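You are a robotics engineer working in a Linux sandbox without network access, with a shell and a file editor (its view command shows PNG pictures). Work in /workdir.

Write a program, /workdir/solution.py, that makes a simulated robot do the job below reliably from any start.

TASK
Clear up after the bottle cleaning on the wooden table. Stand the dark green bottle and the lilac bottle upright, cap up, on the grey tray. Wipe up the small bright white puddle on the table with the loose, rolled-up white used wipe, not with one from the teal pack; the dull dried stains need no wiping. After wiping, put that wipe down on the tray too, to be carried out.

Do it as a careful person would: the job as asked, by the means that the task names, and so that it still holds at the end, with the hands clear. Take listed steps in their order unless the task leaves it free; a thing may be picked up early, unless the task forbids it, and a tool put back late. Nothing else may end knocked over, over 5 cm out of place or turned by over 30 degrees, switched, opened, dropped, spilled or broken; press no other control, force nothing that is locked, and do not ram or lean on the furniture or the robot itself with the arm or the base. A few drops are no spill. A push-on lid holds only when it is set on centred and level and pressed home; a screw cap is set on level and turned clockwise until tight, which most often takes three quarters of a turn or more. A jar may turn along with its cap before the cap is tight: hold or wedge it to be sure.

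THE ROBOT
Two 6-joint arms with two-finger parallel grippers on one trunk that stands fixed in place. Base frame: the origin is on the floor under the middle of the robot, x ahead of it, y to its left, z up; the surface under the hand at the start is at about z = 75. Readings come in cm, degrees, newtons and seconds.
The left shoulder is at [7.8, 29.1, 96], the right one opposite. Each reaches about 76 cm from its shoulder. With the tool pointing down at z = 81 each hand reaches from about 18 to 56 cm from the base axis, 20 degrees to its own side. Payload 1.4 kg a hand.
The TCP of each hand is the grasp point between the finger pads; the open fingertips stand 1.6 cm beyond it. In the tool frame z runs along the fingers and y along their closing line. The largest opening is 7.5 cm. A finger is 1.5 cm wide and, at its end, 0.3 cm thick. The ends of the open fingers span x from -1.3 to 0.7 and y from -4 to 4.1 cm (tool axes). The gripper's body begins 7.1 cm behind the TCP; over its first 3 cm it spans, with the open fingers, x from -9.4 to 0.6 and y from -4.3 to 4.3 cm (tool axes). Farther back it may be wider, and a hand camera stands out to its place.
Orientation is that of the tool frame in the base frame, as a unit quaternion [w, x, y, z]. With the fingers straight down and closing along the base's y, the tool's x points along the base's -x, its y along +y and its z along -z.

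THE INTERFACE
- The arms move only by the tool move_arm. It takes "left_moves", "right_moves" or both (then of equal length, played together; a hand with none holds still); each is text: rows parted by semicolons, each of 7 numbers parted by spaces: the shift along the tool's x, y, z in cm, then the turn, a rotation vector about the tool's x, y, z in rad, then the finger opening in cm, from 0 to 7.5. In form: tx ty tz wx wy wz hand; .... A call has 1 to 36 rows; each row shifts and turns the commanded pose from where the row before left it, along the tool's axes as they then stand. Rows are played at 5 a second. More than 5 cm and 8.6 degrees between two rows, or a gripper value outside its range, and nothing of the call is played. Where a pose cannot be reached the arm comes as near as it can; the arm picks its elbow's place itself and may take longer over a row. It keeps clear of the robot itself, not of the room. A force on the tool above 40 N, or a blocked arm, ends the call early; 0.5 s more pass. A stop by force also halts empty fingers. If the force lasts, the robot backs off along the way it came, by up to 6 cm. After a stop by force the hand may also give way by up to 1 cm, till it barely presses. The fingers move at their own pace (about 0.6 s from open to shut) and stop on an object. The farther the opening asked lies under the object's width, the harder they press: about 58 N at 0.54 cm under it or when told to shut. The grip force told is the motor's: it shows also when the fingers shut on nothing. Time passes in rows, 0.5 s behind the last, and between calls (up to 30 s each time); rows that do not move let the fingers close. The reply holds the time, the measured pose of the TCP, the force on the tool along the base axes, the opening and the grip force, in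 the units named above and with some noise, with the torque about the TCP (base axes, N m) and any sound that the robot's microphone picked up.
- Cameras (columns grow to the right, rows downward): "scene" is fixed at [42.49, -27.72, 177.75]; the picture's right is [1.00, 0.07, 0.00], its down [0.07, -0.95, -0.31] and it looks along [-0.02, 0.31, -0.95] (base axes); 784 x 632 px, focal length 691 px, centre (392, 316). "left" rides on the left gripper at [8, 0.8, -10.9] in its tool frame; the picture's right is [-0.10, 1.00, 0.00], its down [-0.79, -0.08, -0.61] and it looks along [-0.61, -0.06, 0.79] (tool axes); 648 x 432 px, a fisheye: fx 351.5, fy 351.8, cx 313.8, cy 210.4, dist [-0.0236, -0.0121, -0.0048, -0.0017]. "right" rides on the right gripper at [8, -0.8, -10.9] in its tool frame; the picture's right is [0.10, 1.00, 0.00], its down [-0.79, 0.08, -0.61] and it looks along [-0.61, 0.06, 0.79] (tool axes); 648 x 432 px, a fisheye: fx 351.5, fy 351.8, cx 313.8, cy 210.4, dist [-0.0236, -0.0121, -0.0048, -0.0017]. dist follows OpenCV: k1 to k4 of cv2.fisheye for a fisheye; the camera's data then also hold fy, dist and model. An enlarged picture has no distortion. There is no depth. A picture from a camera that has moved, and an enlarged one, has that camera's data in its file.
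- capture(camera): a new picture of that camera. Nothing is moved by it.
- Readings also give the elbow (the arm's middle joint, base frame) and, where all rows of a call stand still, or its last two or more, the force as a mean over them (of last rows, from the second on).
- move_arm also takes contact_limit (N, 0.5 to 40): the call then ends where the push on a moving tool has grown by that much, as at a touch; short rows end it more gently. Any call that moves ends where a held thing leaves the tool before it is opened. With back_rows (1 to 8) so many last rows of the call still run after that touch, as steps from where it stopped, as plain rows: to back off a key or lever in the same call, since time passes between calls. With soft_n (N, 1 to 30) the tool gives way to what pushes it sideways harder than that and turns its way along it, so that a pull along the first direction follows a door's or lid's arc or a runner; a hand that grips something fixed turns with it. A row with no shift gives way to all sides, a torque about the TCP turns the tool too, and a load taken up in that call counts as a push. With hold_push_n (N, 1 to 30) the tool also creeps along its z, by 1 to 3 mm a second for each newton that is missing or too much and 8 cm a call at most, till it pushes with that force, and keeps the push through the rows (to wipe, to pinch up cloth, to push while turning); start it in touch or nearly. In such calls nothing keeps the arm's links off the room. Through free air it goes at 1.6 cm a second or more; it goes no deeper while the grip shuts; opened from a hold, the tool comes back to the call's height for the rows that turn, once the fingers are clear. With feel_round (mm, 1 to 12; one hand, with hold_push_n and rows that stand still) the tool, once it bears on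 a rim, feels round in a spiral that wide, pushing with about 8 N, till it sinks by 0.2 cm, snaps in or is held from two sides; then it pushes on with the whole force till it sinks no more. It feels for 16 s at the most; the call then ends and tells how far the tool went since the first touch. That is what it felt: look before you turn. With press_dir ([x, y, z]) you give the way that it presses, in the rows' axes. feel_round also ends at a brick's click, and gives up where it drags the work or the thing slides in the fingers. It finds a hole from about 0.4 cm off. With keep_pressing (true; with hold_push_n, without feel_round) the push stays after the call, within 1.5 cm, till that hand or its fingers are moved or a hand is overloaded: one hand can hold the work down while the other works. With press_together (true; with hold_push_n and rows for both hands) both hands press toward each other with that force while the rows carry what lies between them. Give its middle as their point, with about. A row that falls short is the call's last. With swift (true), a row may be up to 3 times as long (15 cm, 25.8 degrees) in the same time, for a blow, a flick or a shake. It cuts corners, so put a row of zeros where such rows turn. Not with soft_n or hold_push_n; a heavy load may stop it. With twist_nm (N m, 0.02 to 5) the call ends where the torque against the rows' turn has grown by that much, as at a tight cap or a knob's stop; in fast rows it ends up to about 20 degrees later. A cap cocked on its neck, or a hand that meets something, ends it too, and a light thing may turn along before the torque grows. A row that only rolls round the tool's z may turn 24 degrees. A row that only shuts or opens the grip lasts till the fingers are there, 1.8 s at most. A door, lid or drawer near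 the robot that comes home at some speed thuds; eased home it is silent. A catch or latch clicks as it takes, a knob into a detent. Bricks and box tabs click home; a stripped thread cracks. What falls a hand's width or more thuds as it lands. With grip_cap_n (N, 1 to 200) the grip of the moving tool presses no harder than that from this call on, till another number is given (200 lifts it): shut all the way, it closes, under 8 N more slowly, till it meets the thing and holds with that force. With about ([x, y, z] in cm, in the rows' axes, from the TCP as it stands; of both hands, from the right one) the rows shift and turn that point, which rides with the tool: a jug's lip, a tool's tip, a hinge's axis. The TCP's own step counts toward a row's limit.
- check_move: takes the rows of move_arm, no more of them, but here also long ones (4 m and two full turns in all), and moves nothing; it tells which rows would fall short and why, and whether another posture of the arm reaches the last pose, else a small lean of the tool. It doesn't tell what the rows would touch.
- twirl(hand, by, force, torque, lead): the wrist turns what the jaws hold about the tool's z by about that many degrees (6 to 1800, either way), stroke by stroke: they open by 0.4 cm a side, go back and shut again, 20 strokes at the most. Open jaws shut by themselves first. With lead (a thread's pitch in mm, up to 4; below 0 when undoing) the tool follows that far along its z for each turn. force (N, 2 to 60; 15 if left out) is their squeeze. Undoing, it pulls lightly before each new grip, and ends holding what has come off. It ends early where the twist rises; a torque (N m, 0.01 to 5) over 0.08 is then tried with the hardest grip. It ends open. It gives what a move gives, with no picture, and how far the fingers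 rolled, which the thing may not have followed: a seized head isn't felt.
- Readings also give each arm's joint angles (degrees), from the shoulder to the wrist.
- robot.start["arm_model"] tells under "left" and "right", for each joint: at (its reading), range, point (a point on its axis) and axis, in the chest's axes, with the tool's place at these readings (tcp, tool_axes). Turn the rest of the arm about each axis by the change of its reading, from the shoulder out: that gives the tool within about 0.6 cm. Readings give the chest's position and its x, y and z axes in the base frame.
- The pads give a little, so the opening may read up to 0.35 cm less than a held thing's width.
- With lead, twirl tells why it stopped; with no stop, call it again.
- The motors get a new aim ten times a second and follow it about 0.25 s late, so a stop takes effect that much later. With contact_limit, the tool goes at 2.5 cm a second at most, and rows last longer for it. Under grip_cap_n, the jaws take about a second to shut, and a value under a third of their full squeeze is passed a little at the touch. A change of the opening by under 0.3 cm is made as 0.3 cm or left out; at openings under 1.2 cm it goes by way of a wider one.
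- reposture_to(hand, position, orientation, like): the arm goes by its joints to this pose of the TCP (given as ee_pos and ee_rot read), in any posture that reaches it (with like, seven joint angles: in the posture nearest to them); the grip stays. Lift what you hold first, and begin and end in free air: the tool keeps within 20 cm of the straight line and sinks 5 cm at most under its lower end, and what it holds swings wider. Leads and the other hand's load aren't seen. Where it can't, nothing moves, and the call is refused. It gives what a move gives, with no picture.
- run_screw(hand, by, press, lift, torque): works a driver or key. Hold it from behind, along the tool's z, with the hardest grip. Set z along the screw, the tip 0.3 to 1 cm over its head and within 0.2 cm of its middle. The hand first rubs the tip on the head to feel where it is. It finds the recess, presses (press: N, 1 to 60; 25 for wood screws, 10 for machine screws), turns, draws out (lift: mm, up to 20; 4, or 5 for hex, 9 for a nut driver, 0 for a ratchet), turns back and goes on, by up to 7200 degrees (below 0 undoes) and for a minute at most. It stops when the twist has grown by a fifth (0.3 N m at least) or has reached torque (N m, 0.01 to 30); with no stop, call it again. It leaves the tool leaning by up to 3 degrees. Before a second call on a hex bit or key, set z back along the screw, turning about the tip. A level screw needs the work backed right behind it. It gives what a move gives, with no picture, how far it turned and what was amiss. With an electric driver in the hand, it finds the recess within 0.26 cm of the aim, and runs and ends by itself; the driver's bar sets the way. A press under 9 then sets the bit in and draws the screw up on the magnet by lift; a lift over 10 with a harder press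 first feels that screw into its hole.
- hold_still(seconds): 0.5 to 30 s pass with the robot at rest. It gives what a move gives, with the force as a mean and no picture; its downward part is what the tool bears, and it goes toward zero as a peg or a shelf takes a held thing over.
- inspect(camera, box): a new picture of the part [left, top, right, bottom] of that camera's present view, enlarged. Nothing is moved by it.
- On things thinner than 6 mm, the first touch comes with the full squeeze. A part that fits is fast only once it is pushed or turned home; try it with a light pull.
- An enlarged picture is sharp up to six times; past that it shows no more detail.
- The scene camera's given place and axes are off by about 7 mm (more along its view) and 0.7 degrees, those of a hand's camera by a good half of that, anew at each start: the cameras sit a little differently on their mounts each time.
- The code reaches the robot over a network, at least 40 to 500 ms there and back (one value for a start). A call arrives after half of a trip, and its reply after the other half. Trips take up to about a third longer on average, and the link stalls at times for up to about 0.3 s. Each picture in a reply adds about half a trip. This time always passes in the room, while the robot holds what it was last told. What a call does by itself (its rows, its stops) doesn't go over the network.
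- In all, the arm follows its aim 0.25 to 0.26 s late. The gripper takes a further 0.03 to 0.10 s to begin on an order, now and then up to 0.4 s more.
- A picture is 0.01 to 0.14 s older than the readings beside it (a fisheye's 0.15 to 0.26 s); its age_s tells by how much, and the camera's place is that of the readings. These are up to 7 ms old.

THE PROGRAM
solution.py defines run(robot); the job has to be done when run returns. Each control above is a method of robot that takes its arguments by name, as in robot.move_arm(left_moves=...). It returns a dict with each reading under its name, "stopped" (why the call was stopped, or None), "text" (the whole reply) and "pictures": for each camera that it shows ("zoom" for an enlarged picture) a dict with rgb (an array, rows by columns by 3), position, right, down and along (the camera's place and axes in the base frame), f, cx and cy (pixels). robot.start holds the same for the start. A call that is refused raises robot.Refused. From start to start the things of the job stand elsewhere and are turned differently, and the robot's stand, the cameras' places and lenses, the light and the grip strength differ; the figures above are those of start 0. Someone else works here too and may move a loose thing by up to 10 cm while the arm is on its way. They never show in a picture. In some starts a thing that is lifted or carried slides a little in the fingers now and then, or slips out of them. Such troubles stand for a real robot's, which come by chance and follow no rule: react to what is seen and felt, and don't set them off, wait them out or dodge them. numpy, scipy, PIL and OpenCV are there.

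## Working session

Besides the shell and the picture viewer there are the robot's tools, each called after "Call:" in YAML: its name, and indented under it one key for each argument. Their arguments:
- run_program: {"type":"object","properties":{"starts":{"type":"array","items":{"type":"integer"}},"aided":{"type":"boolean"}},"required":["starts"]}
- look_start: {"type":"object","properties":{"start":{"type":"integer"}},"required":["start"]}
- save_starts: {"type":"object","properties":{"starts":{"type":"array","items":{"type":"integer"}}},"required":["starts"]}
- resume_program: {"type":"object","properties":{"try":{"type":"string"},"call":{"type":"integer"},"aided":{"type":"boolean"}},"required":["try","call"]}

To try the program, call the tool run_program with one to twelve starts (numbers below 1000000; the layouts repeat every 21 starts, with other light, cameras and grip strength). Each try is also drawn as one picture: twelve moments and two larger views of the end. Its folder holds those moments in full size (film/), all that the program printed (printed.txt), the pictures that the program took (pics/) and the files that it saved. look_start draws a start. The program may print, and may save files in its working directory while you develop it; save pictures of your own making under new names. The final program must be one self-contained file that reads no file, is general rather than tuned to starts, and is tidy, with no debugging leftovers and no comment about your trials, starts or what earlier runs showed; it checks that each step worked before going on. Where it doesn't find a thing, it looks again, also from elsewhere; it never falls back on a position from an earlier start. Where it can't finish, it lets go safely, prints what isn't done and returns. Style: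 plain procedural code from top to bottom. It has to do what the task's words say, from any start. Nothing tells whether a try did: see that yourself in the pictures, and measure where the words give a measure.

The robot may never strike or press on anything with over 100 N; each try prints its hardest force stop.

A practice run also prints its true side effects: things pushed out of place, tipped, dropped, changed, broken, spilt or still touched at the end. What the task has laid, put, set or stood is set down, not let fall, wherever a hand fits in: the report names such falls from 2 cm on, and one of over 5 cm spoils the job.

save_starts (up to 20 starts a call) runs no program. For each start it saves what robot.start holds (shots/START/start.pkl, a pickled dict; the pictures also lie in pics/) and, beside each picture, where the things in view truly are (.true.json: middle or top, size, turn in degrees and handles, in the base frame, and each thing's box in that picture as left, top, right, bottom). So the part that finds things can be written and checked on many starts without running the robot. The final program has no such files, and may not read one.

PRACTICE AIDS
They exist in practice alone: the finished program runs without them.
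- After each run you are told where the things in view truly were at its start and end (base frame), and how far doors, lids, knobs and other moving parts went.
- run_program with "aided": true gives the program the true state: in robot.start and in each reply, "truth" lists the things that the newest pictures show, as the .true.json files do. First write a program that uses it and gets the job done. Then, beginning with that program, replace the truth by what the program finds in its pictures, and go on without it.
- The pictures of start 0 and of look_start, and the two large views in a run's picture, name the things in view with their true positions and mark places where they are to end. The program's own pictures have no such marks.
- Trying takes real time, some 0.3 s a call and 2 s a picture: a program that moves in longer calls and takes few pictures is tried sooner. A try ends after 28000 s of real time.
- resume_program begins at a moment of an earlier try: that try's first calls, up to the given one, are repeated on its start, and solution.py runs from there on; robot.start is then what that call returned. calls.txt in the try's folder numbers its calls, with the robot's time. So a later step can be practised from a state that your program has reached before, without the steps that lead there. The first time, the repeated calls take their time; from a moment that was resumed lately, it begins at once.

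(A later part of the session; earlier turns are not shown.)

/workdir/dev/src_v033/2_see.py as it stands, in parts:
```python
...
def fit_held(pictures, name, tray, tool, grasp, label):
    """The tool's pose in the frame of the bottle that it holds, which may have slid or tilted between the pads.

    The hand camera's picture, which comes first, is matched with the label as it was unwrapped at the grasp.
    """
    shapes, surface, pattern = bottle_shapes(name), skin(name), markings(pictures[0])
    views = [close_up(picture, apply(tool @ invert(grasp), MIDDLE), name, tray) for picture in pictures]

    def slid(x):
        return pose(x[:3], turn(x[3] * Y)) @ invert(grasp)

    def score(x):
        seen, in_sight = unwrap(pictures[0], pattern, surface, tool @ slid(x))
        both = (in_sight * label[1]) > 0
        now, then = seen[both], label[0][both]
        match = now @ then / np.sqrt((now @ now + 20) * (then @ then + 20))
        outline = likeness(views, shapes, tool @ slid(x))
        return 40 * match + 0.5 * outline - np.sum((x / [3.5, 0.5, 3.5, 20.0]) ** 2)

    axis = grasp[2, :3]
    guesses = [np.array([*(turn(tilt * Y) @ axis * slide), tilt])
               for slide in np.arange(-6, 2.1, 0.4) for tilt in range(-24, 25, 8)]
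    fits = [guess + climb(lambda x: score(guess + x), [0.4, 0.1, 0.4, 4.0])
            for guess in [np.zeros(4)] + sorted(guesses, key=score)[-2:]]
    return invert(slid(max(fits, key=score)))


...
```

```bash
cd /workdir && sed -n 900,1350p solution.py
```

```text
def obstacles(world, without=None):
    """Search tree of the points of all things but one."""
    level = shifted_grid(TRAY_RIM)[::5, ::5]
    clouds = [world["clutter"], level[np.abs(depth_in_tray(world["tray"], level) - 0.6) < 0.8]]
    for name, bottle in world["bottles"].items():
        if name != without:
            clouds.append(apply(bottle, bottle_cloud(name)))
    if world["wipe"] and without != "wipe":
        clouds.append(world["wipe"]["places"] + 0.8 * Z)
    return cKDTree(np.vstack(clouds))


def bottle_load(name, grasp):
    """Spheres in the tool's frame that cover a held bottle."""
    points = apply(invert(grasp), bottle_cloud(name, 7)[::2])
    return np.column_stack([points, np.zeros(len(points))])


def wipe_load(tool):
    """Spheres in the tool's frame that cover the wipe, picked up with the tool at this pose."""
    along = np.cross(tool[:3, 1], Z)
    points = np.outer(np.linspace(-4.5, 4.5, 5), along / np.linalg.norm(along)) - 0.6 * Z
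    return np.column_stack([points @ tool[:3, :3], np.full(5, 1.4)])


def room(arm, things, q, opening, load=NO_LOAD):
    """The gap from the arm and its load to the nearest thing, and that down to the table."""
    spheres = arm_spheres(arm, q, opening, load)
    centres, radii = spheres[:, :3], spheres[:, 3]
    to_stand = np.linalg.norm(np.maximum(np.abs(apply(invert(arm["base"]), centres)) - STAND_CORNER, 0), axis=1)
    to_things = things.query(centres, distance_upper_bound=12)[0]
    return (np.minimum(to_things, to_stand) - radii).min(), (centres[:, 2] - radii).min() - TABLE


def strain(q):
    """Cost of a posture, which grows toward the ends of the joints' ranges."""
    return np.sum((2 * (q - JOINT_LOW) / (JOINT_HIGH - JOINT_LOW) - 1) ** 4)


def crowding(arm, things, tools, opening, least, load=NO_LOAD):
    """Cost of the tightest gap and joint reserve at these tool poses; infinite if either is too small."""
    gap, reserve = 6.0, 10.0
    for tool in tools:
        q = joints_for(arm, tool)
        if q is None:
            return np.inf
        gap = min(gap, room(arm, things, q, opening, load)[0])
        reserve = min(reserve, *(q - JOINT_LOW), *(JOINT_HIGH - q), (q - JOINT_LOW)[2] / 2)
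        if gap < least:
            return np.inf
    return (6 - gap) ** 2 / 8 + (10 - reserve) ** 2 / 80


def cheapest(candidates, further_cost):
    """(total cost, choice) for the best of the (cost, choice) pairs once a further cost is added."""
    best = (np.inf, None)
    for cost, choice in sorted(candidates, key=lambda candidate: candidate[0]):
        if cost >= best[0]:
            break
        best = min(best, (cost + further_cost(choice), choice), key=lambda candidate: candidate[0])
    return best


def backed(tool, distance=APPROACH):
    return tool @ pose(-distance * Z)


def lifted(arm, tool, height=4.5, slant=0.15):
    """The pose above this one and a little nearer to the shoulder."""
    inward = (shoulder(arm["hand"]) - tool[:3, 3]) * [1, 1, 0]
    return shifted(tool, height * (Z + slant * inward / np.linalg.norm(inward)))


def tip_height(tool, opening):
    """Height of the lowest point of the fingers."""
    fingers = hand_spheres(opening)[:22]
    return (apply(tool, fingers[:, :3])[:, 2] - fingers[:, 3]).min()


def route(arm, things, start, end, opening, load):
    """Joint waypoints for the lowest way between two postures that keeps clear of everything, or None.

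    A load goes high enough to clear the tray's rim even if it slides a little in the fingers.
    """
    def raised(q, angle):
        return np.clip(q + angle * np.array([0, -1.0, 0, 0.5, 0, 0]), JOINT_LOW - 2, JOINT_HIGH + 2)

    def tightest(qs):
        return np.min([room(arm, things, q, opening, load) for q in qs], 0)

    bows = [[raised(start + share * (end - start), 4 * share * (1 - share) * angle) for share in np.arange(1, 6) / 6]
            for angle in range(0, 13, 2)]
    angles = sorted(itertools.product((0, 5, 10, 16, 22, 28, 35), repeat=2), key=lambda pair: (max(pair), sum(pair)))
    arches = [[raised(start, first), raised(end, last)] for first, last in angles]
    home = np.r_[(start[0] + end[0]) / 2, HOME[1:5], (start[5] + end[5]) / 2]
    wanted = np.minimum([3.0, CARRY - 1 if len(load) else 2.5], tightest([start, end]) - 0.5)
    best, least_lack = None, max(wanted[0] - 0.8, 0.5)
    for way in bows + arches + [[first, home, last] for first, last in arches]:
        lack = max(wanted - tightest(interpolate(arm["hand"], [start, *way, end], 2.0)))
        if lack < 0:
            return [*way, end]
        if lack < least_lack:
            best, least_lack = [*way, end], lack
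    return best


def swing_to(arm, places):
    """How far the arm swings inward about its shoulder to point at places."""
    return -SIDE[arm["hand"]] * heading((places - shoulder(arm["hand"])).T)


def lookout(arm, target, aside):
    """A high posture in which the hand camera sees a place, swung aside by so many degrees."""
    swing = swing_to(arm, target) + aside

    def cost(q):
        seen = apply(invert(lens_pose(arm, q)), target)
        return abs(heading([seen[2], -seen[1]]) - 15) / 8 + abs(np.linalg.norm(seen) - 32) / 6

    postures = [np.array([np.clip(swing, JOINT_LOW[0], JOINT_HIGH[0]), *angles, 90.0, 0.0])
                for angles in itertools.product(range(-12, 49, 12), range(45, 106, 15), range(-5, 86, 10))]
    return min((q for q in postures if tip_height(tool_pose(arm, q), OPEN) > TABLE + 23), key=cost)


def tray_spots(tray, inset):
    """Places on the tray's floor, at least this far in from its edge."""
    xs, ys = (np.linspace(inset - half, half - inset, 1 + int((half - inset) / 1.3)) for half in TRAY_HALF)
    return apply(tray, [(x, y, TRAY_FLOOR) for x in xs for y in ys])


def spot_costs(arm, world, name, spots):
    """Costs of places on the tray for a bottle.

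    The corner nearest the arm is left to the wipe, and no bottle should have to be carried over the other.
    """
    corner = spots[np.linalg.norm(spots - shoulder(arm["hand"]), axis=1).argmin()]
    swings = swing_to(arm, spots)
    costs = (0.3 * np.maximum(9.5 - depth_in_tray(world["tray"], spots), 0)
             + 0.07 * np.maximum(17 - np.linalg.norm(spots - corner, axis=1), 0) ** 2)
    for other in world["bottles"].keys() - {name}:
        foot = world["bottles"][other][:3, 3]
        costs += 0.4 * np.maximum(13 - np.linalg.norm(spots - foot, axis=1), 0)
        if is_on_tray(world, other):
            costs += 0.15 * np.clip(swings - swing_to(arm, foot) + 12, 0, 15)
        else:
            costs += 0.1 * (swings.max() - swings)
    return costs


def plan_standing(arm, world, name, grasp, least):
    """(cost, tool pose) for standing a bottle on the tray."""
    things, load = obstacles(world, name), bottle_load(name, grasp)
    spots = tray_spots(world["tray"], 7.5)
    costs = spot_costs(arm, world, name, spots)
    candidates = []
    for yaw in range(0, 360, 15):
        upright = pose(rotation=turn(yaw * Z)) @ grasp
        for spot, cost in zip(spots, costs):
            q = joints_for(arm, shifted(upright, spot))
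            if q is not None:
                candidates.append((cost + strain(q), shifted(upright, spot)))

    def tightness(tool):
        hand = hand_spheres(OPEN)[4:]
        if (apply(tool, hand[:, :3])[:, 2] - hand[:, 3]).min() < TRAY_FLOOR + 1.5:
            return np.inf
        way_down = [tool, lifted(arm, tool, CARRY), shifted(tool, -2 * Z)]
        return (crowding(arm, things, way_down, OPEN, least / 2, load) / 2
                + crowding(arm, things, [tool, backed(tool, APPROACH / 2), backed(tool)], OPEN, least))

    return cheapest(candidates, tightness)


def grasp_pose(world, bottle, grasp):
    """Where the tool goes for a grasp; round a lying bottle the fingertips go right down."""
    tool = bottle @ grasp
    if is_standing(bottle):
        return tool
    floor = min(ground(world["tray"], tool[:3, 3]), TRAY_FLOOR)
    return shifted(tool, (max(floor + 0.2, apply(bottle, MIDDLE)[2] - 2.0) - tip_height(tool, OPEN)) * Z)


def squared(grasp):
    """A grasp after the closing fingers have centred the bottle and laid its axis between their faces."""
    closing = grasp[:3, 1] * [1, 1, 0]
    closing /= np.linalg.norm(closing)
    return pose(grasp[:3, 3] - (grasp[:3, 3] @ closing) * closing,
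                turn(np.degrees(np.cross(grasp[:3, 1], closing))) @ grasp[:3, :3])


def way_in(arm, bottle, tool):
    """The pose from which the hand takes a last look at a bottle, and the one from which it goes straight in."""
    if is_standing(bottle):
        return backed(tool), backed(tool, APPROACH / 2)
    return lifted(arm, backed(tool, 5.5), 5.0, 0.6), backed(tool, 5.5)


def repeats(tool, tried):
    """How many of the tool poses tried before are much like this one."""
    steps = [difference(tool, other) for other in tried]
    return sum(np.linalg.norm(step[:3]) < 4 and np.linalg.norm(step[3:]) < 14 for step in steps)


def stations(arm, world, bottle, grasp):
    """The tool's pose at a grasp, and those on its way to the bottle and away with it."""
    tool = grasp_pose(world, bottle, grasp)
    return [tool, *way_in(arm, bottle, tool), lifted(arm, tool, CARRY)]


def is_still_possible(arm, world, name, grasp):
    """Whether a planned grasp can be carried out on a bottle that has turned out to be a little elsewhere."""
    things = obstacles(world, name)
    tool, *others = stations(arm, world, world["bottles"][name], grasp)
    qs = [joints_for(arm, tool)] + [joints_near(arm, other) for other in others]
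    return all(q is not None and room(arm, things, q, OPEN)[0] > 0 for q in qs)


def grasp_options(arm, world, name, least, lying_leans, most_roll):
    """(cost, tool pose in the bottle's frame) for grasps across a bottle's width that keep this gap to other things."""
    bottle, things, surface = world["bottles"][name], obstacles(world, name), bottle_cloud(name)
    leans = STANDING_LEANS if is_standing(bottle) else lying_leans
    rolls = (0,) if is_standing(bottle) else range(-most_roll, most_roll + 1, 3)
    options = []
    for spin, lean, hold in itertools.product((0, 180), leans, BOTTLES[name]["holds"]):
        candidates = []
        for roll in rolls:
            grasp = pose(hold * Z, turn((spin + roll) * Z) @ turn((180 - lean) * Y))
            tool = grasp_pose(world, bottle, grasp)
            in_hand = apply(invert(tool) @ bottle, surface)
            under_palm = in_hand[(in_hand[:, 0] > -10.5) & (in_hand[:, 0] < 1.5), 2]
            q = joints_for(arm, tool)
            if q is not None and tool[2, 2] < -0.3 and under_palm.min() > -5.0:
                cost = (roll / 8) ** 2 + 0.35 * abs(hold - 8) + 0.8 * repeats(tool, arm["tried"])
                candidates.append((strain(q) + cost, grasp))
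        options.append(cheapest(candidates, lambda grasp: crowding(
            arm, things, stations(arm, world, bottle, grasp), OPEN, least)))
    return options


def plan_bottle_grasp(arm, world, name, least, lying_leans):
    """The tool's pose in the bottle's frame for a grasp with which the bottle can be stood on the tray, or None."""
    bottle = world["bottles"][name]
    return cheapest(grasp_options(arm, world, name, least, lying_leans, 15), lambda grasp: plan_standing(
        arm, world, name, invert(bottle) @ grasp_pose(world, bottle, grasp), least)[0])[1]


def handy_places(arm, world, name):
    """Poses on the free table in which a lying bottle can be taken so as to be stood up, the roomiest first."""
    things, places = obstacles(world, name), []
    for radius, swing in itertools.product((36, 42, 48), range(-35, 26, 10)):
        middle = shoulder(arm["hand"]) + radius * turn(swing * Z)[:, 0]
        place = resting(name, world["tray"], False, *middle[:2], swing + 80)
        points = apply(place, bottle_cloud(name))
        gap = things.query(points)[0].min()
        if world["puddle"]:
            gap = min(gap, cKDTree(world["puddle"]["places"]).query(points)[0].min())
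        if gap > 3.5:
            places.append((gap, place))
    for _, place in sorted(places, key=lambda entry: -entry[0]):
        trial = dict(world, bottles={**world["bottles"], name: place})
        if plan_bottle_grasp(arm, trial, name, *GRASP_DEMANDS[1]) is not None:
            yield place


def plan_shift(arm, world, name):
    """A grasp from above for a bottle that lies awkwardly and a handier place for it, or None."""
    bottle, things = world["bottles"][name], obstacles(world, name)
    options = [option for option in grasp_options(arm, world, name, 0.5, SHIFTING_LEANS, 21) if option[0] < np.inf]
    if is_standing(bottle) or not options:
        return None
    for place in handy_places(arm, world, name):
        def tightness(grasp):
            tool = grasp_pose(world, place, grasp)
            return crowding(arm, things, [tool, lifted(arm, tool, CARRY), backed(tool, 7.0)], OPEN, 1.0)

        grasp = cheapest(options, tightness)[1]
        if grasp is not None:
            return grasp, place
    return None


def plan_bottle_move(arm, world, names):
    """The bottle that the hand can best get at, the grasp, and a place to lay it first if it can't be stood at once."""
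    for (least, leans), name in itertools.product(GRASP_DEMANDS, names):
        grasp = plan_bottle_grasp(arm, world, name, least, leans)
        if grasp is not None:
            return name, grasp, None
    for name in names:
        shift = plan_shift(arm, world, name)
        if shift:
            return name, *shift
    return None


def wipe_grasp_pose(world, wipe, grasp):
    """Where the tool goes to pinch the wipe, with the fingertips a little above what it lies on."""
    tool = pose(wipe["middle"], turn(wipe["yaw"] * Z)) @ grasp
    floor = ground(world["tray"], wipe["middle"])
    return shifted(tool, (floor + TIP_LIFT - tip_height(tool, WIPE_OPENING)) * Z)


def plan_wipe_grasp(arm, world):
    """The tool's pose in the wipe's frame for a pinch across the roll, or None."""
    things = obstacles(world, "wipe")
    candidates = []
    for spin, skew, pitch, roll, along in itertools.product(
            (0, 180), (0, -15, 15, -30, 30), (0, -12, 12, -25, 25, 38), (0, -12, 12), (0, -1.5, 1.5)):
        grasp = pose(along * X, turn((spin + skew) * Z) @ turn(roll * X) @ turn((180 - pitch) * Y))
        tool = wipe_grasp_pose(world, world["wipe"], grasp)
        q = joints_for(arm, tool)
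        if q is not None:
            cost = abs(skew) / 15 + abs(pitch) / 12 + abs(roll) / 5 + abs(along) / 2 + 0.8 * repeats(tool, arm["tried"])
            candidates.append((strain(q) + cost, grasp))

    def tightness(grasp):
        tool = wipe_grasp_pose(world, world["wipe"], grasp)
        return crowding(arm, things, [tool, backed(tool), lifted(arm, tool)], WIPE_OPENING, 0.6)

    return cheapest(candidates, tightness)[1]


def plan_wiping(arm, world, held, middle):
    """The tool's pose for wiping round a place, tilted as it was when it pinched the wipe, or None."""
    things = obstacles(world, "wipe")
    candidates = []
    for yaw in range(0, 360, 15):
        tool = pose([*middle[:2], 0], turn(yaw * Z) @ held[:3, :3])
        tool = shifted(tool, (TABLE + TIP_LIFT - tip_height(tool, 0.5)) * Z)
        q = joints_for(arm, tool)
        if q is not None:
            candidates.append((strain(q), tool))
    return cheapest(candidates, lambda tool: crowding(
        arm, things, strokes(tool, 0.75), 0.5, -1.0, arm["load"]))[1]


def strokes(tool, size):
    """Tool poses at the ends of side-to-side strokes in several lanes."""
    along = np.cross(tool[:3, 1], Z)
    along /= np.linalg.norm(along)
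    corners = [(0, 1), (0, -1), (1, -1), (1, 1), (-1, 1), (-1, -1), (0, -1), (0, 1)]
    return [shifted(tool, size * (1.6 * lane * along + 5.5 * end * np.cross(Z, along))) for lane, end in corners]


def plan_aside(arm, world, q, middle):
    """The posture swung outward until the scene camera sees all round a place, or the parked one if there is none."""
    things, scene = obstacles(world), world["scene"]
    for swing in np.arange(q[0], JOINT_LOW[0], -4.0):
        aside = np.r_[swing, q[1:]]
        spheres = arm_spheres(arm, aside, 0.5, arm["load"])
        hidden = on_plane(scene, project(scene, spheres[:, :3]), TABLE)
        in_sight = (np.linalg.norm(hidden - middle, axis=1) - 1.5 * spheres[:, 3]).min() > 14.0
        if in_sight and room(arm, things, aside, 0.5, arm["load"])[0] > 3.0:
            return aside
    return PARKED


def plan_laying(arm, world, held):
    """The tool's pose for laying the wipe on the tray, or None."""
    things, spots = obstacles(world, "wipe"), tray_spots(world["tray"], 6.5)
    along = np.cross(held[:3, 1], Z)
    along /= np.linalg.norm(along)
    for pitches in ((0,), (-25, 25), (-45, 45)):
        candidates = []
        for yaw, roll, pitch in itertools.product(range(0, 360, 20), (0, -15, 15, -30, 30, -42, 42), pitches):
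            tilt = turn(roll * along) @ turn(pitch * np.cross(Z, along))
            turned = pose(rotation=turn(yaw * Z) @ tilt @ held[:3, :3])
            turned = shifted(turned, (TIP_LIFT - tip_height(turned, 0.5)) * Z)
            ends = np.outer([-5.5, 5.5], turn(yaw * Z) @ along)
            depths = depth_in_tray(world["tray"], spots[:, None] + ends).min(1)
            for spot, depth in zip(spots[depths > 4], depths[depths > 4]):
                q = joints_for(arm, shifted(turned, spot))
                if q is not None:
                    candidates.append((strain(q) + (roll / 22) ** 2 + 0.4 * max(7 - depth, 0), shifted(turned, spot)))
        tool = cheapest(candidates, lambda tool: crowding(
            arm, things, [tool, lifted(arm, tool, CARRY), backed(tool, 7), shifted(tool, -Z)], WIPE_OPENING, 1.0))[1]
        if tool is not None:
            return tool
    return None

# ------------------------------------------------------------------ motion

def command(job, control, **arguments):
    """Call a control of the robot and keep its readings."""
    job["reading"] = {**job["reading"], **getattr(job["robot"], control)(**arguments)}
    return job["reading"]


def joints_now(job, arm):
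    return read_joints(job["reading"], arm["hand"])


def tool_now(job, arm):
    return tool_pose(arm, joints_now(job, arm))


def opening_now(job, arm):
    return job["reading"][arm["hand"] + "_gripper_width"]


def play(job, arm, waypoints, pace, **options):
    """Move through joint waypoints at so many cm a row. Returns why it stopped early, or None."""
    hand = arm["hand"]
    poses = [forward(hand, q)[0] for q in interpolate(hand, [joints_now(job, arm), *waypoints], pace)]
    rows = []
    for before, after in zip(poses, poses[1:]):
        step = invert(before) @ after
        rows.append(" ".join(f"{value:.4f}" for value in (*step[:3, 3], *np.radians(turn_of(step)), arm["grip"])))
    for first in range(0, len(rows), 36):
        reply = command(job, "move_arm", **{hand + "_moves": ";".join(rows[first:first + 36])}, **options)
        if len(arm["load"]) and opening_now(job, arm) < arm["least_width"]:
            arm["load"] = NO_LOAD
            raise Trouble("what the hand held has slipped out")
        if reply["stopped"]:
            return reply["stopped"]
    return None


def slide(job, arm, goal, pace=1.5, **options):
    """Move the tool along a straight line. Returns why it stopped early, or None."""
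    waypoints = straight(arm, tool_now(job, arm), goal)
    if waypoints is None:
        raise Trouble("a move is out of reach")
    return play(job, arm, waypoints, pace, **options)


def settle(job, arm, goal, tolerance=0.15):
    """Take out what the soft joints leave between the tool and its goal."""
    for attempt in range(6):
        error = difference(tool_now(job, arm), goal)
        if np.linalg.norm(error[:3]) < tolerance and np.linalg.norm(error[3:]) < 8 * tolerance:
            break
        if attempt >= 3 and np.linalg.norm(error[:3]) > 1.3:
            raise Trouble("the hand is held back")
        slide(job, arm, nudged(tool_now(job, arm), 0.8 * error))


def creep(job, arm, start, end, **options):
    """Follow a straight line closely, in short legs that each make up for the error of the last."""
    step = difference(start, end)
    legs = 1 + int(np.linalg.norm(step[:3]) / 2.5)
    for leg in range(1, legs + 1):
        goal = nudged(start, step * leg / legs)
        if all(slide(job, arm, goal, 1.0, **options) for _ in range(3)):
            raise Trouble("the hand has met something")
        settle(job, arm, goal, 0.4)


def touch_down(job, arm, lowest):
    """Lower the tool until it rests on something, at most to the given height, and take the push off again."""
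```

```bash
cd /workdir && sed -n 1350,1795p solution.py
```

```text
    """Lower the tool until it rests on something, at most to the given height, and take the push off again."""
    rows = ";".join([f"0 0 0 0 0 0 {arm['grip']:.2f}"] * 4)
    heights = [tool_now(job, arm)[2, 3]]
    while len(heights) < 3 or heights[-3] - heights[-1] > 0.3:
        if heights[-1] < lowest:
            return
        command(job, "move_arm", **{arm["hand"] + "_moves": rows},
                hold_push_n=2, press_dir=downward(tool_now(job, arm)))
        heights.append(tool_now(job, arm)[2, 3])
    for _ in range(5):
        slide(job, arm, shifted(tool_now(job, arm), 0.4 * Z))
        if tool_now(job, arm)[2, 3] > heights[-1] + 0.08:
            break


def downward(tool):
    return (-tool[2, :3]).round(3).tolist()


def travel(job, arm, things, goal):
    """Go to a posture by a way that keeps clear of the things."""
    for _ in range(2):
        way = route(arm, things, joints_now(job, arm), goal, opening_now(job, arm), arm["load"])
        if way is None:
            raise Trouble("there is no free way")
        if not play(job, arm, way, 2.5 if len(arm["load"]) else 3.5):
            return
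    raise Trouble("the arm is stopped on its way")


def travel_to(job, arm, things, tool):
    q = joints_near(arm, tool)
    if q is None:
        raise Trouble("a place is out of reach")
    travel(job, arm, things, q)
    settle(job, arm, tool, 0.3)


def park(job, arm):
    """Take the arm out of the scene camera's view of the table."""
    if job["world"]:
        travel(job, arm, obstacles(job["world"]), PARKED)


def set_grip(job, arm, opening, force=200):
    arm["grip"] = opening
    rows = ";".join([f"0 0 0 0 0 0 {opening:.2f}"] * 3)
    command(job, "move_arm", **{arm["hand"] + "_moves": rows}, grip_cap_n=force)


def release(job, arm, opening):
    """Open the fingers, at first only a little so that the thing finds its footing between them."""
    arm["load"] = NO_LOAD
    set_grip(job, arm, min(opening_now(job, arm) + 0.6, opening))
    set_grip(job, arm, opening)


def let_go(job, arm):
    """After a trouble: put down what the hand still holds, open it and draw it back and up."""
    if len(arm["load"]):
        touch_down(job, arm, TABLE)
    if arm["grip"] < OPEN:
        release(job, arm, OPEN)
    for way_out in (backed, lambda tool, distance: lifted(arm, tool, distance)):
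        tool = tool_now(job, arm)
        goals = [way_out(tool, distance) for distance in (APPROACH, 7.0, 4.0)]
        goals = [goal for goal in goals if straight(arm, tool, goal)]
        if goals and tip_height(tool, OPEN) < TABLE + 19:
            slide(job, arm, goals[0], 1.0)


# ----------------------------------------------------------------- looking

def capture(job, camera):
    return balanced(job["robot"].capture(camera=camera)["pictures"][camera], job["gains"][camera])


def look(job, arm):
    """A picture of the hand camera at rest."""
    command(job, "hold_still", seconds=0.5)
    return hand_picture(capture(job, arm["hand"]), arm, joints_now(job, arm), opening_now(job, arm))


def look_from_above(job):
    spheres = np.vstack([arm_spheres(arm, joints_now(job, arm), opening_now(job, arm)) for arm in job["arms"].values()])
    return scene_picture(capture(job, "scene"), spheres)


def calibrate(job, arm):
    """Park the arms, then look at the wood from several postures and fit the working arm to what it sees."""
    for each in job["arms"].values():
        play(job, each, [PARKED], 4.0)
    reference = grain(look_from_above(job))
    pictures = []
    for q in LOOKOUTS:
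        play(job, arm, [q], 4.0)
        pictures.append(look(job, arm))
        found = register(reference, pictures[-1])
        if found:
            arm["sightings"].append((joints_now(job, arm), *found))
            fit_arm(arm)
        if len(arm["sightings"]) >= 7:
            break
    play(job, arm, [PARKED], 4.0)
    if len(arm["sightings"]) < 3:
        raise Trouble("the hand camera can't be matched with the scene camera")
    fit_fingers(arm, pictures)
    return True


def search(job, arm, world, find, first_places=()):
    """Look for a thing from above, then with the hand camera from several sides. Returns it, or None."""
    found = find(world["scene"])
    places = [*first_places, *SEARCH_PLACES]
    for place, aside in zip(places, itertools.cycle((-30, 30) if len(arm["load"]) else (12, -12))):
        if found is not None:
            break
        travel(job, arm, obstacles(world), lookout(arm, place, aside))
        found = find(look(job, arm))
    return found


def survey(job, arm):
    """Find everything afresh, with the arm out of the picture."""
    known = job["world"]["bottles"] if job["world"] else {}
    park(job, arm)
    scene = look_from_above(job)
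    tray = find_tray(scene)
    if tray is None:
        play(job, arm, [HOME, lookout(arm, SEARCH_PLACES[-1], 0)], 3.5)
        tray = find_tray(look(job, arm))
        play(job, arm, [HOME, PARKED], 3.5)
    if tray is None:
        raise Trouble("the tray is not found")
    world = {"scene": scene, "tray": tray, "bottles": {}, "wipe": None, "clutter": find_clutter(scene, tray, {}, [])}
    for name in BOTTLES:
        def find(picture):
            if picture is not scene:
                return find_bottle([picture, scene], name, tray)
            return follow_bottle(scene, name, tray, known[name]) if name in known else find_bottle([scene], name, tray)

        bottle = search(job, arm, world, find, [apply(known[name], MIDDLE)] * 2 if name in known else [])
        if bottle is not None:
            world["bottles"][name] = bottle
    world["wipe"] = find_wipe(scene, tray, world["bottles"])
    if not job["tries"]["puddle"]:
        job["puddle"] = find_puddle(scene, tray, world["bottles"]) or job["puddle"]
    world["puddle"] = job["puddle"]
    flat_things = [world[thing] for thing in ("wipe", "puddle") if world[thing]]
    world["clutter"] = find_clutter(scene, tray, world["bottles"], flat_things)
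    job["world"] = world
    return world


def keep_up(world, picture):
    """Follow the tray and the bottles if a picture from above shows that they were moved. Tells whether any was."""
    layer = tray_layer(picture)
    tray = refit_tray(picture, layer, world["tray"])
    moved = (tray_fill(picture, layer, tray) > tray_fill(picture, layer, world["tray"]) + 0.05
             and np.abs(depth_in_tray(tray, apply(world["tray"], tray_outline(0, 0)))).max() > 2.0)
    if moved:
        world["tray"] = tray
    for name, bottle in world["bottles"].items():
        if is_gone(close_up(picture, apply(bottle, MIDDLE), name, world["tray"]), name, bottle):
            found = find_bottle([picture], name, world["tray"])
            if found is not None:
                world["bottles"][name], moved = found, True
    return moved


# ----------------------------------------------------------------- bottles

def last_look(job, arm, world, name):
    """The pose of a bottle as seen from close by, just before it is taken."""
    bottle, tray = world["bottles"][name], world["tray"]
    pictures = [look(job, arm), world["scene"], look_from_above(job)]
    close, earlier, above = (close_up(picture, apply(bottle, MIDDLE), name, tray) for picture in pictures)
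    seen = refit_bottle([close], name, tray, bottle)
    if keep_up(world, pictures[2]):
        raise Trouble("something has been moved")
    if (is_gone(above, name, bottle) or not is_filled(close, name, seen)
            or np.linalg.norm(apply(seen, MIDDLE) - apply(bottle, MIDDLE)) > 2.0):
        raise Trouble(f"the {name} bottle is no longer where it was")
    return refit_bottle([close, earlier], name, tray, seen)


def approach_bottle(job, arm, world, names):
    """Bring the hand before one of the bottles. Returns a move that is still possible after a last look at it."""
    for _ in range(3):
        move = plan_bottle_move(arm, world, names)
        if move is None:
            break
        name, grasp, _ = move
        job["tries"][name] += 1
        tool = grasp_pose(world, world["bottles"][name], grasp)
        arm["tried"].append(tool)
        travel_to(job, arm, obstacles(world), way_in(arm, world["bottles"][name], tool)[0])
        world["bottles"][name] = last_look(job, arm, world, name)
        if is_still_possible(arm, world, name, grasp):
            return move
    for name in names:
        job["tries"][name] += 1
    raise Trouble("no grasp is found for the " + " or ".join(names) + " bottle")


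def pick_bottle(job, arm, world, name, grasp):
    """Grasp and lift a bottle. Returns the tool's pose in the bottle's frame, and the look of its label."""
    bottle = world["bottles"][name]
    tool = grasp_pose(world, bottle, grasp)
    far, near = way_in(arm, bottle, tool)
    settle(job, arm, far, 0.3)
    creep(job, arm, far, near, contact_limit=TOUCH)
    if is_standing(bottle):
        creep(job, arm, near, tool, contact_limit=TOUCH)
        settle(job, arm, tool)
    else:
        creep(job, arm, near, shifted(tool, 1.0 * Z), contact_limit=TOUCH)
        touch_down(job, arm, tool[2, 3] - 1.2)
        if tool_now(job, arm)[2, 3] > tool[2, 3] + 1.0:
            raise Trouble(f"a finger has come down on the {name} bottle")
    set_grip(job, arm, 0.0)
    if not 4.8 < opening_now(job, arm) < 6.7:
        raise Trouble(f"the {name} bottle is not well between the fingers")
    picture = look(job, arm)
    grasp = squared(invert(bottle) @ tool_now(job, arm))
    label = unwrap(picture, markings(picture), skin(name), tool_now(job, arm) @ invert(grasp))
    arm["load"], arm["least_width"] = bottle_load(name, grasp), 2.5
    del world["bottles"][name]
    slide(job, arm, lifted(arm, tool_now(job, arm), CARRY), 1.0)
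    return grasp, label


def stand_bottle(job, arm, world, name, grasp, label):
    """Carry the held bottle to the tray and let go of it once it is felt and seen to stand upright there.

    The more often it comes to rest a little higher than expected, the more the touch is believed.
    """
    place, touches = None, 0
    for _ in range(9):
        pictures = [look(job, arm), look_from_above(job)]
        grasp = fit_held(pictures, name, world["tray"], tool_now(job, arm), grasp, label)
        arm["load"] = bottle_load(name, grasp)
        bottle = tool_now(job, arm) @ invert(grasp)
        height = apply(bottle, bottle_points(name))[:, 2].min() - TABLE
        if touches and angle_between(bottle[:3, 2], Z) < 4.5 and height < 1.5 + 0.4 * touches:
            world["bottles"][name] = bottle
            release(job, arm, OPEN)
            creep(job, arm, tool_now(job, arm), backed(tool_now(job, arm)))
            return
        moved = keep_up(world, pictures[1])
        if moved or place is None or crowding(arm, obstacles(world), [place @ grasp], OPEN, 0.3) == np.inf:
            tool = plan_standing(arm, world, name, grasp, 1.0)[1]
            if tool is None:
                raise Trouble(f"there is no place for the {name} bottle on the tray")
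            if height < CARRY - 1:
                slide(job, arm, lifted(arm, tool_now(job, arm), CARRY - height), 1.0)
            travel_to(job, arm, obstacles(world), lifted(arm, tool, CARRY))
            place, touches = tool @ invert(grasp), 0
        else:
            tool = place @ grasp
            if height < 2.5:
                slide(job, arm, lifted(arm, tool_now(job, arm), 3.0), 1.0)
            slide(job, arm, shifted(tool, 2.3 * Z), 1.0)
            settle(job, arm, shifted(tool, 1.8 * Z), 0.4)
            touch_down(job, arm, tool[2, 3] - 0.8)
            touches += 1
    raise Trouble(f"the {name} bottle can't be stood upright")


def shift_bottle(job, arm, world, name, grasp, place):
    """Lay the held bottle down at another place."""
    tool = grasp_pose(world, place, grasp)
    travel_to(job, arm, obstacles(world), lifted(arm, tool, CARRY))
    slide(job, arm, shifted(tool, 3.5 * Z), 1.0)
    touch_down(job, arm, tool[2, 3] - 1.5)
    world["bottles"][name] = place
    release(job, arm, OPEN)
    creep(job, arm, tool_now(job, arm), backed(tool_now(job, arm), 7.0))


def move_a_bottle(job, arm, world, names):
    """Stand one of the bottles on the tray, or, if that can't be done at once, lay it in a handier way."""
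    name, grasp, place = approach_bottle(job, arm, world, names)
    held, label = pick_bottle(job, arm, world, name, grasp)
    if place is None:
        stand_bottle(job, arm, world, name, held, label)
    else:
        shift_bottle(job, arm, world, name, grasp, place)


# -------------------------------------------------------------------- wipe

def pick_wipe(job, arm, world):
    """Pinch the wipe and lift it. Returns the tool's pose at the pinch.

    A roll is taken a little above the table, so that it stands out below the fingertips.
    """
    grasp = plan_wipe_grasp(arm, world)
    if grasp is None:
        raise Trouble("no grasp is found for the wipe")
    planned = world["wipe"]
    arm["tried"].append(wipe_grasp_pose(world, planned, grasp))
    travel_to(job, arm, obstacles(world), backed(wipe_grasp_pose(world, planned, grasp)))
    wipe = find_wipe(look(job, arm), world["tray"], world["bottles"])
    if wipe is None or np.linalg.norm(wipe["middle"] - planned["middle"]) > 2.0:
        raise Trouble("the wipe is no longer where it was")
    wipe["yaw"] = planned["yaw"] + (wipe["yaw"] - planned["yaw"] + 90) % 180 - 90
    tool = wipe_grasp_pose(world, wipe, grasp)
    set_grip(job, arm, WIPE_OPENING)
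    creep(job, arm, backed(tool), shifted(tool, 0.5 * Z), contact_limit=TOUCH)
    touch_down(job, arm, tool[2, 3] - 2.0)
    if wipe["width"] < ROLL_WIDTH:
        settle(job, arm, shifted(tool_now(job, arm), (TIP_LIFT - 0.1) * Z))
    set_grip(job, arm, 0.0, WIPE_GRIP)
    if opening_now(job, arm) < 0.2:
        raise Trouble("the wipe is not between the fingers")
    held = tool_now(job, arm)
    arm["load"], arm["least_width"], world["wipe"] = wipe_load(held), 0.15, None
    slide(job, arm, lifted(arm, held), 1.0)
    return held


def rub(job, arm, world, held, middle, rounds):
    """Wipe to and fro over a place with a light push."""
    things = obstacles(world)
    tool = plan_wiping(arm, world, held, middle)
    if tool is None:
        raise Trouble("the puddle is out of reach")
    corners = []
    for choices in zip(*(strokes(tool, size) for size in (1.0, 0.85, 0.7, 0.5))):
        free = [corner for corner in choices if crowding(arm, things, [corner], 0.5, 0.3, arm["load"]) < np.inf]
        corners.append(free[0] if free else choices[-1])
    travel_to(job, arm, things, lifted(arm, corners[0]))
    slide(job, arm, corners[0], 1.0)
    for _ in range(rounds):
        level = (tool_now(job, arm)[2, 3] - tool[2, 3]) * Z
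        legs = [straight(arm, shifted(a, level), shifted(b, level)) for a, b in zip(corners, corners[1:])]
        if None in legs:
            raise Trouble("a stroke is out of reach")
        play(job, arm, sum(legs, []), 1.3, hold_push_n=WIPING_PUSH, press_dir=downward(tool))
        slide(job, arm, shifted(corners[0], 1.5 * Z), 1.0)
        slide(job, arm, corners[0], 1.0)
    slide(job, arm, lifted(arm, tool_now(job, arm), CARRY))


def wipe_puddle(job, arm, world, held):
    """Wipe until the wood round the puddle looks clean, or until more wiping seems of no use."""
    def find(picture):
        wipe = np.column_stack([apply(tool_now(job, arm), arm["load"][:, :3]), arm["load"][:, 3] + 0.4])
        return find_smears(hide(picture, wipe), world["tray"], world["bottles"], puddle)

    puddle = world["puddle"]["middle"]
    middle, rounds = puddle, 4
    while not job["done"]["puddle"] and job["tries"]["puddle"] < TRIES:
        job["tries"]["puddle"] += 1
        rub(job, arm, world, held, middle, rounds)
        travel(job, arm, obstacles(world), plan_aside(arm, world, joints_now(job, arm), puddle))
        world["scene"] = look_from_above(job)
        keep_up(world, world["scene"])
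        smears = search(job, arm, world, find, [puddle] * 2)
        if smears is None:
            return
        job["done"]["puddle"] = len(smears) * CELL ** 2 < 0.15
        if not job["done"]["puddle"]:
            middle, rounds = smears[np.linalg.norm(smears - smears.mean(0), axis=1).argmin()], 2


def lay_wipe(job, arm, world, held):
    """Carry the wipe to the tray and let go of it on the tray's floor."""
    for _ in range(3):
        tool = plan_laying(arm, world, held)
        if tool is None:
            raise Trouble("there is no place for the wipe on the tray")
        travel_to(job, arm, obstacles(world), lifted(arm, tool, CARRY))
        if not keep_up(world, look_from_above(job)):
            break
    else:
        raise Trouble("the things on the tray don't stay put")
    slide(job, arm, shifted(tool, 1.0 * Z), 1.0)
    touch_down(job, arm, tool[2, 3] - 2.0)
    release(job, arm, WIPE_OPENING)
    slide(job, arm, backed(tool_now(job, arm), 7.0), 0.8)
    set_grip(job, arm, OPEN)


def use_wipe(job, arm, world):
    """Wipe up the puddle, unless that is done, and lay the wipe on the tray."""
    job["tries"]["wipe"] += 1
    if world["puddle"] is None:
        world["puddle"] = job["puddle"] = search(
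            job, arm, world, lambda picture: find_puddle(picture, world["tray"], world["bottles"]))
    for thing in ("puddle", "wipe"):
        if world[thing] is None:
            job["tries"]["wipe"] += 1
            raise Trouble(f"the {thing} is not found")
    held = pick_wipe(job, arm, world)
    wipe_puddle(job, arm, world, held)
    lay_wipe(job, arm, world, held)


# ----------------------------------------------------------------- the job

def work_on(job, arm):
    """Survey the table and do the next step that is open. Returns False once there is none left to try."""
    world = survey(job, arm)
    for name in BOTTLES:
        job["done"][name] = is_on_tray(world, name)
        job["tries"][name] += 2 * (name not in world["bottles"])
    names = [name for name in BOTTLES if not job["done"][name] and job["tries"][name] < TRIES]
    if any(name in world["bottles"] for name in names):
        move_a_bottle(job, arm, world, [name for name in names if name in world["bottles"]])
    if names:
        return True
    world["wipe"] = search(job, arm, world, lambda picture: find_wipe(picture, world["tray"], world["bottles"]))
    job["done"]["wipe"] = bool(world["wipe"]) and depth_in_tray(world["tray"], world["wipe"]["places"]).min() > 1.0
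    wiping_is_over = job["done"]["puddle"] or job["tries"]["puddle"] >= TRIES
    if wiping_is_over and job["done"]["wipe"] or job["tries"]["wipe"] >= TRIES:
        return False
    use_wipe(job, arm, world)
    return True


def attempt(job, arm, step):
    """What a step returns, or None after a trouble, which is printed."""
    try:
        return step(job, arm)
    except (Trouble, job["robot"].Refused) as trouble:
        print("Trouble:", trouble)
        return None


def run(robot):
    job = {"robot": robot, "reading": dict(robot.start), "arms": {hand: new_arm(robot.start, hand) for hand in SIDE},
           "gains": {camera: cast_gains(picture) for camera, picture in robot.start["pictures"].items()},
           "world": None, "puddle": None, "tries": dict.fromkeys(LACKS, 0), "done": dict.fromkeys(LACKS, False)}
    arm = job["arms"]["left"]
    if attempt(job, arm, calibrate) or attempt(job, arm, calibrate):
        for _ in range(3 * TRIES + 2):
            more = attempt(job, arm, work_on)
            if more is None:
                attempt(job, arm, let_go)
            elif not more:
                break
        attempt(job, arm, park)
    lacks = [lack for part, lack in LACKS.items() if not job["done"][part]]
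    print("Not done: " + "; ".join(lacks) + "." if lacks else "The job is done.")
```

```bash
cd /workdir && cat > dev/unused.py <<'EOF'
import ast, collections, builtins
src=open('solution.py').read(); tree=ast.parse(src)
loads=collections.Counter(n.id for n in ast.walk(tree) if isinstance(n,ast.Name) and isinstance(n.ctx,ast.Load))
top=set()
for n in tree.body:
    if isinstance(n,(ast.FunctionDef,ast.ClassDef)): names=[n.name]
    elif isinstance(n,ast.Assign): names=[m.id for t in n.targets for m in ast.walk(t) if isinstance(m,ast.Name)]
    elif isinstance(n,(ast.Import,ast.ImportFrom)): names=[a.asname or a.name for a in n.names]
    else: names=[]
    for x in names:
        top.add(x)
        if not loads[x]: print('unused top',x)
for f in ast.walk(tree):
    if isinstance(f,ast.FunctionDef):
        l={n.id for n in ast.walk(f) if isinstance(n,ast.Name) and isinstance(n.ctx,ast.Load)}
        s={n.id for n in ast.walk(f) if isinstance(n,ast.Name) and isinstance(n.ctx,ast.Store)}|{a.arg for a in f.args.args}
        for x in s-l-{'_'}: print('unused in',f.name,x)
for f in tree.body:
    if isinstance(f,ast.FunctionDef):
        l={n.id for n in ast.walk(f) if isinstance(n,ast.Name) and isinstance(n.ctx,ast.Load)}
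        s={n.id for n in ast.walk(f) if isinstance(n,ast.Name) and isinstance(n.ctx,ast.Store)}|{n.arg for n in ast.walk(f) if isinstance(n,ast.arg)}|{n.name for n in ast.walk(f) if isinstance(n,(ast.FunctionDef,ast.ExceptHandler))}
        for x in l-s-top-set(dir(builtins)): print('undefined in',f.name,x)
        for x in s&top-{f.name}: print('shadows in',f.name,x)
EOF
python dev/unused.py; grep -n "print\|open(\|truth\|start [0-9]" solution.py; for f in src/*.py; do echo $f; head -3 $f | cat -A | cut -c1-80; tail -2 $f | cut -c1-80; done; cat dev/sum.py
```

```text
unused top run
shadows in fit_held slide
shadows in settle attempt
1773:    """What a step returns, or None after a trouble, which is printed."""
1777:        print("Trouble:", trouble)
1795:    print("Not done: " + "; ".join(lacks) + "." if lacks else "The job is done.")
src/1_geo.py
"""Clear up after the bottle cleaning.$
$
Both bottles are stood on the tray, the puddle is wiped up with the used wipe,$
        arm["tool_from_lens"] = invert(shifted(arm["mount"], found.x))

src/2_see.py
$
# -------------------------------------------------------------- perception$
$
    telling = filled & strange & (table | strange[0])
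    return levels[filled & (telling.sum(0) > 2) & (levels[..., 0] > STAND_CORNER
src/3_plan.py
$
# ---------------------------------------------------------------- planning$
$
            return tool
    return None
src/4_act.py
$
# ------------------------------------------------------------------ motion$
$
    lacks = [lack for part, lack in LACKS.items() if not job["done"][part]]
    print("Not done: " + "; ".join(lacks) + "." if lacks else "The job is done."
# summary of a batch: troubles + before/after crop round the puddle from the first and last parked scene picture
exec(open('/workdir/dev/lib.py').read())
tiles=[]
for run in sorted(glob.glob('/workdir/runs/%s_start*'%sys.argv[1]),key=lambda r:int(r.split('start')[-1])):
    fs=sorted(glob.glob(run+'/pics/*_scene.png'))
    first,last=[dict(p,pose=given_pose(p),clear=np.ones(p['rgb'].shape[:2],np.uint8)) for p in (raw(run,os.path.basename(f)[:-4]) for f in (fs[1],fs[-1]))]
    g=cast_gains(first); tray=find_tray(balanced(first,g))
    Ps=[p for p in white_patches(balanced(first,g),tray,{},TABLE) if 3.3<p['width']<4.3 and 4.2<p['length']<5.4]
    m=min(Ps,key=lambda p:p['middle'][0])['middle'] if Ps else np.array([35,12,75.])
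    o=np.arange(-12,12,0.1); area=np.dstack([*np.meshgrid(m[0]+o,m[1]-o),np.full((len(o),)*2,TABLE)])
    t=np.vstack([sample(p,p['rgb'],area)[...,::-1] for p in (first,last)][(0 if len(sys.argv)>2 else 1):]).copy(); cv2.putText(t,run.split('start')[-1],(3,16),0,0.5,(255,255,0),1)
    tiles.append(t)
    if os.path.exists(run+'/log.txt'):
        L=open(run+'/log.txt').read().split('\n')
        print(run.split('/')[-1],[l.strip()[3:60] for l in L if '!!' in l],'stops',sum('stopped' in l for l in L),'smears',[l.split()[2] for l in L if 'find_smears' in l],'touches',sum('HELD' in l for l in L)-4)
while len(tiles)%6: tiles.append(0*tiles[0])
cv2.imwrite('/workdir/dev/t.png',np.vstack([np.hstack(tiles[i:i+6]) for i in range(0,len(tiles),6)]))
```

```bash
cd /workdir && python - <<'EOF'
import re
def sub(p,a,b):
    s=open(p).read(); assert s.count(a)==1,(p,a,s.count(a)); open(p,'w').write(s.replace(a,b))
sub('src/2_see.py',"@ axis * slide), tilt])\n               for slide in","@ axis * slip), tilt])\n               for slip in")
sub('src/4_act.py',"for attempt in range(6):\n        error","for corrections in range(6):\n        error")
sub('src/4_act.py',"if attempt >= 3 and","if corrections >= 3 and")
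for p in ('src/2_see.py','src/3_plan.py'):
    s=open(p).read().rstrip('\n')+'\n\n'; open(p,'w').write(s)
EOF
dev/build.sh && python dev/unused.py && awk 'length>120 {print FNR": "length}' solution.py; diff -r src dev/src_v033; grep -n -B3 "^# -----" solution.py | cut -c1-60; python -c "import solution; print('ok')"; tail -3 solution.py; md5sum solution.py; python -c "
print([(s,s%21) for s in (1008,1031,1054,1077,1100,1123,1146,1169,1192,1215,1238,1261)])"
```

```text
unused top run
diff -r src/2_see.py dev/src_v033/2_see.py
312,313c312,313
<     guesses = [np.array([*(turn(tilt * Y) @ axis * slip), tilt])
<                for slip in np.arange(-6, 2.1, 0.4) for tilt in range(-24, 25, 8)]
---
>     guesses = [np.array([*(turn(tilt * Y) @ axis * slide), tilt])
>                for slide in np.arange(-6, 2.1, 0.4) for tilt in range(-24, 25, 8)]
428d427
< 
diff -r src/3_plan.py dev/src_v033/3_plan.py
404d403
< 
diff -r src/4_act.py dev/src_v033/4_act.py
50c50
<     for corrections in range(6):
---
>     for attempt in range(6):
54c54
<         if corrections >= 3 and np.linalg.norm(error[:3]) > 1.3:
---
>         if attempt >= 3 and np.linalg.norm(error[:3]) > 1.3:
67-    """A step did not work out."""
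68-
69-
70:# -------------------------------------------------------
--
115-    return np.degrees(np.arccos(np.clip(a @ b, -1, 1)))
116-
117-
118:# ------------------------------------------------------
--
213-                      np.column_stack([links, np.full(le
214-
215-
216:# ------------------------------------------------------
--
316-    return dict(picture, rgb=np.clip(picture["rgb"] * ga
317-
318-
319:# ------------------------------------------------------
--
448-        arm["tool_from_lens"] = invert(shifted(arm["moun
449-
450-
451:# ------------------------------------------------------
--
876-    return levels[filled & (telling.sum(0) > 2) & (level
877-
878-
879:# ------------------------------------------------------
--
1280-    return None
1281-
1282-
1283:# -----------------------------------------------------
--
1420-            slide(job, arm, goals[0], 1.0)
1421-
1422-
1423:# -----------------------------------------------------
--
1519-    return moved
1520-
1521-
1522:# -----------------------------------------------------
--
1639-        shift_bottle(job, arm, world, name, grasp, plac
1640-
1641-
1642:# -----------------------------------------------------
--
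1749-    lay_wipe(job, arm, world, held)
1750-
1751-
1752:# -----------------------------------------------------
ok
        attempt(job, arm, park)
    lacks = [lack for part, lack in LACKS.items() if not job["done"][part]]
    print("Not done: " + "; ".join(lacks) + "." if lacks else "The job is done.")
2f33e181cfddb6f38a4fa14ebda8b7b0  solution.py
[(1008, 0), (1031, 2), (1054, 4), (1077, 6), (1100, 8), (1123, 10), (1146, 12), (1169, 14), (1192, 16), (1215, 18), (1238, 20), (1261, 1)]
```

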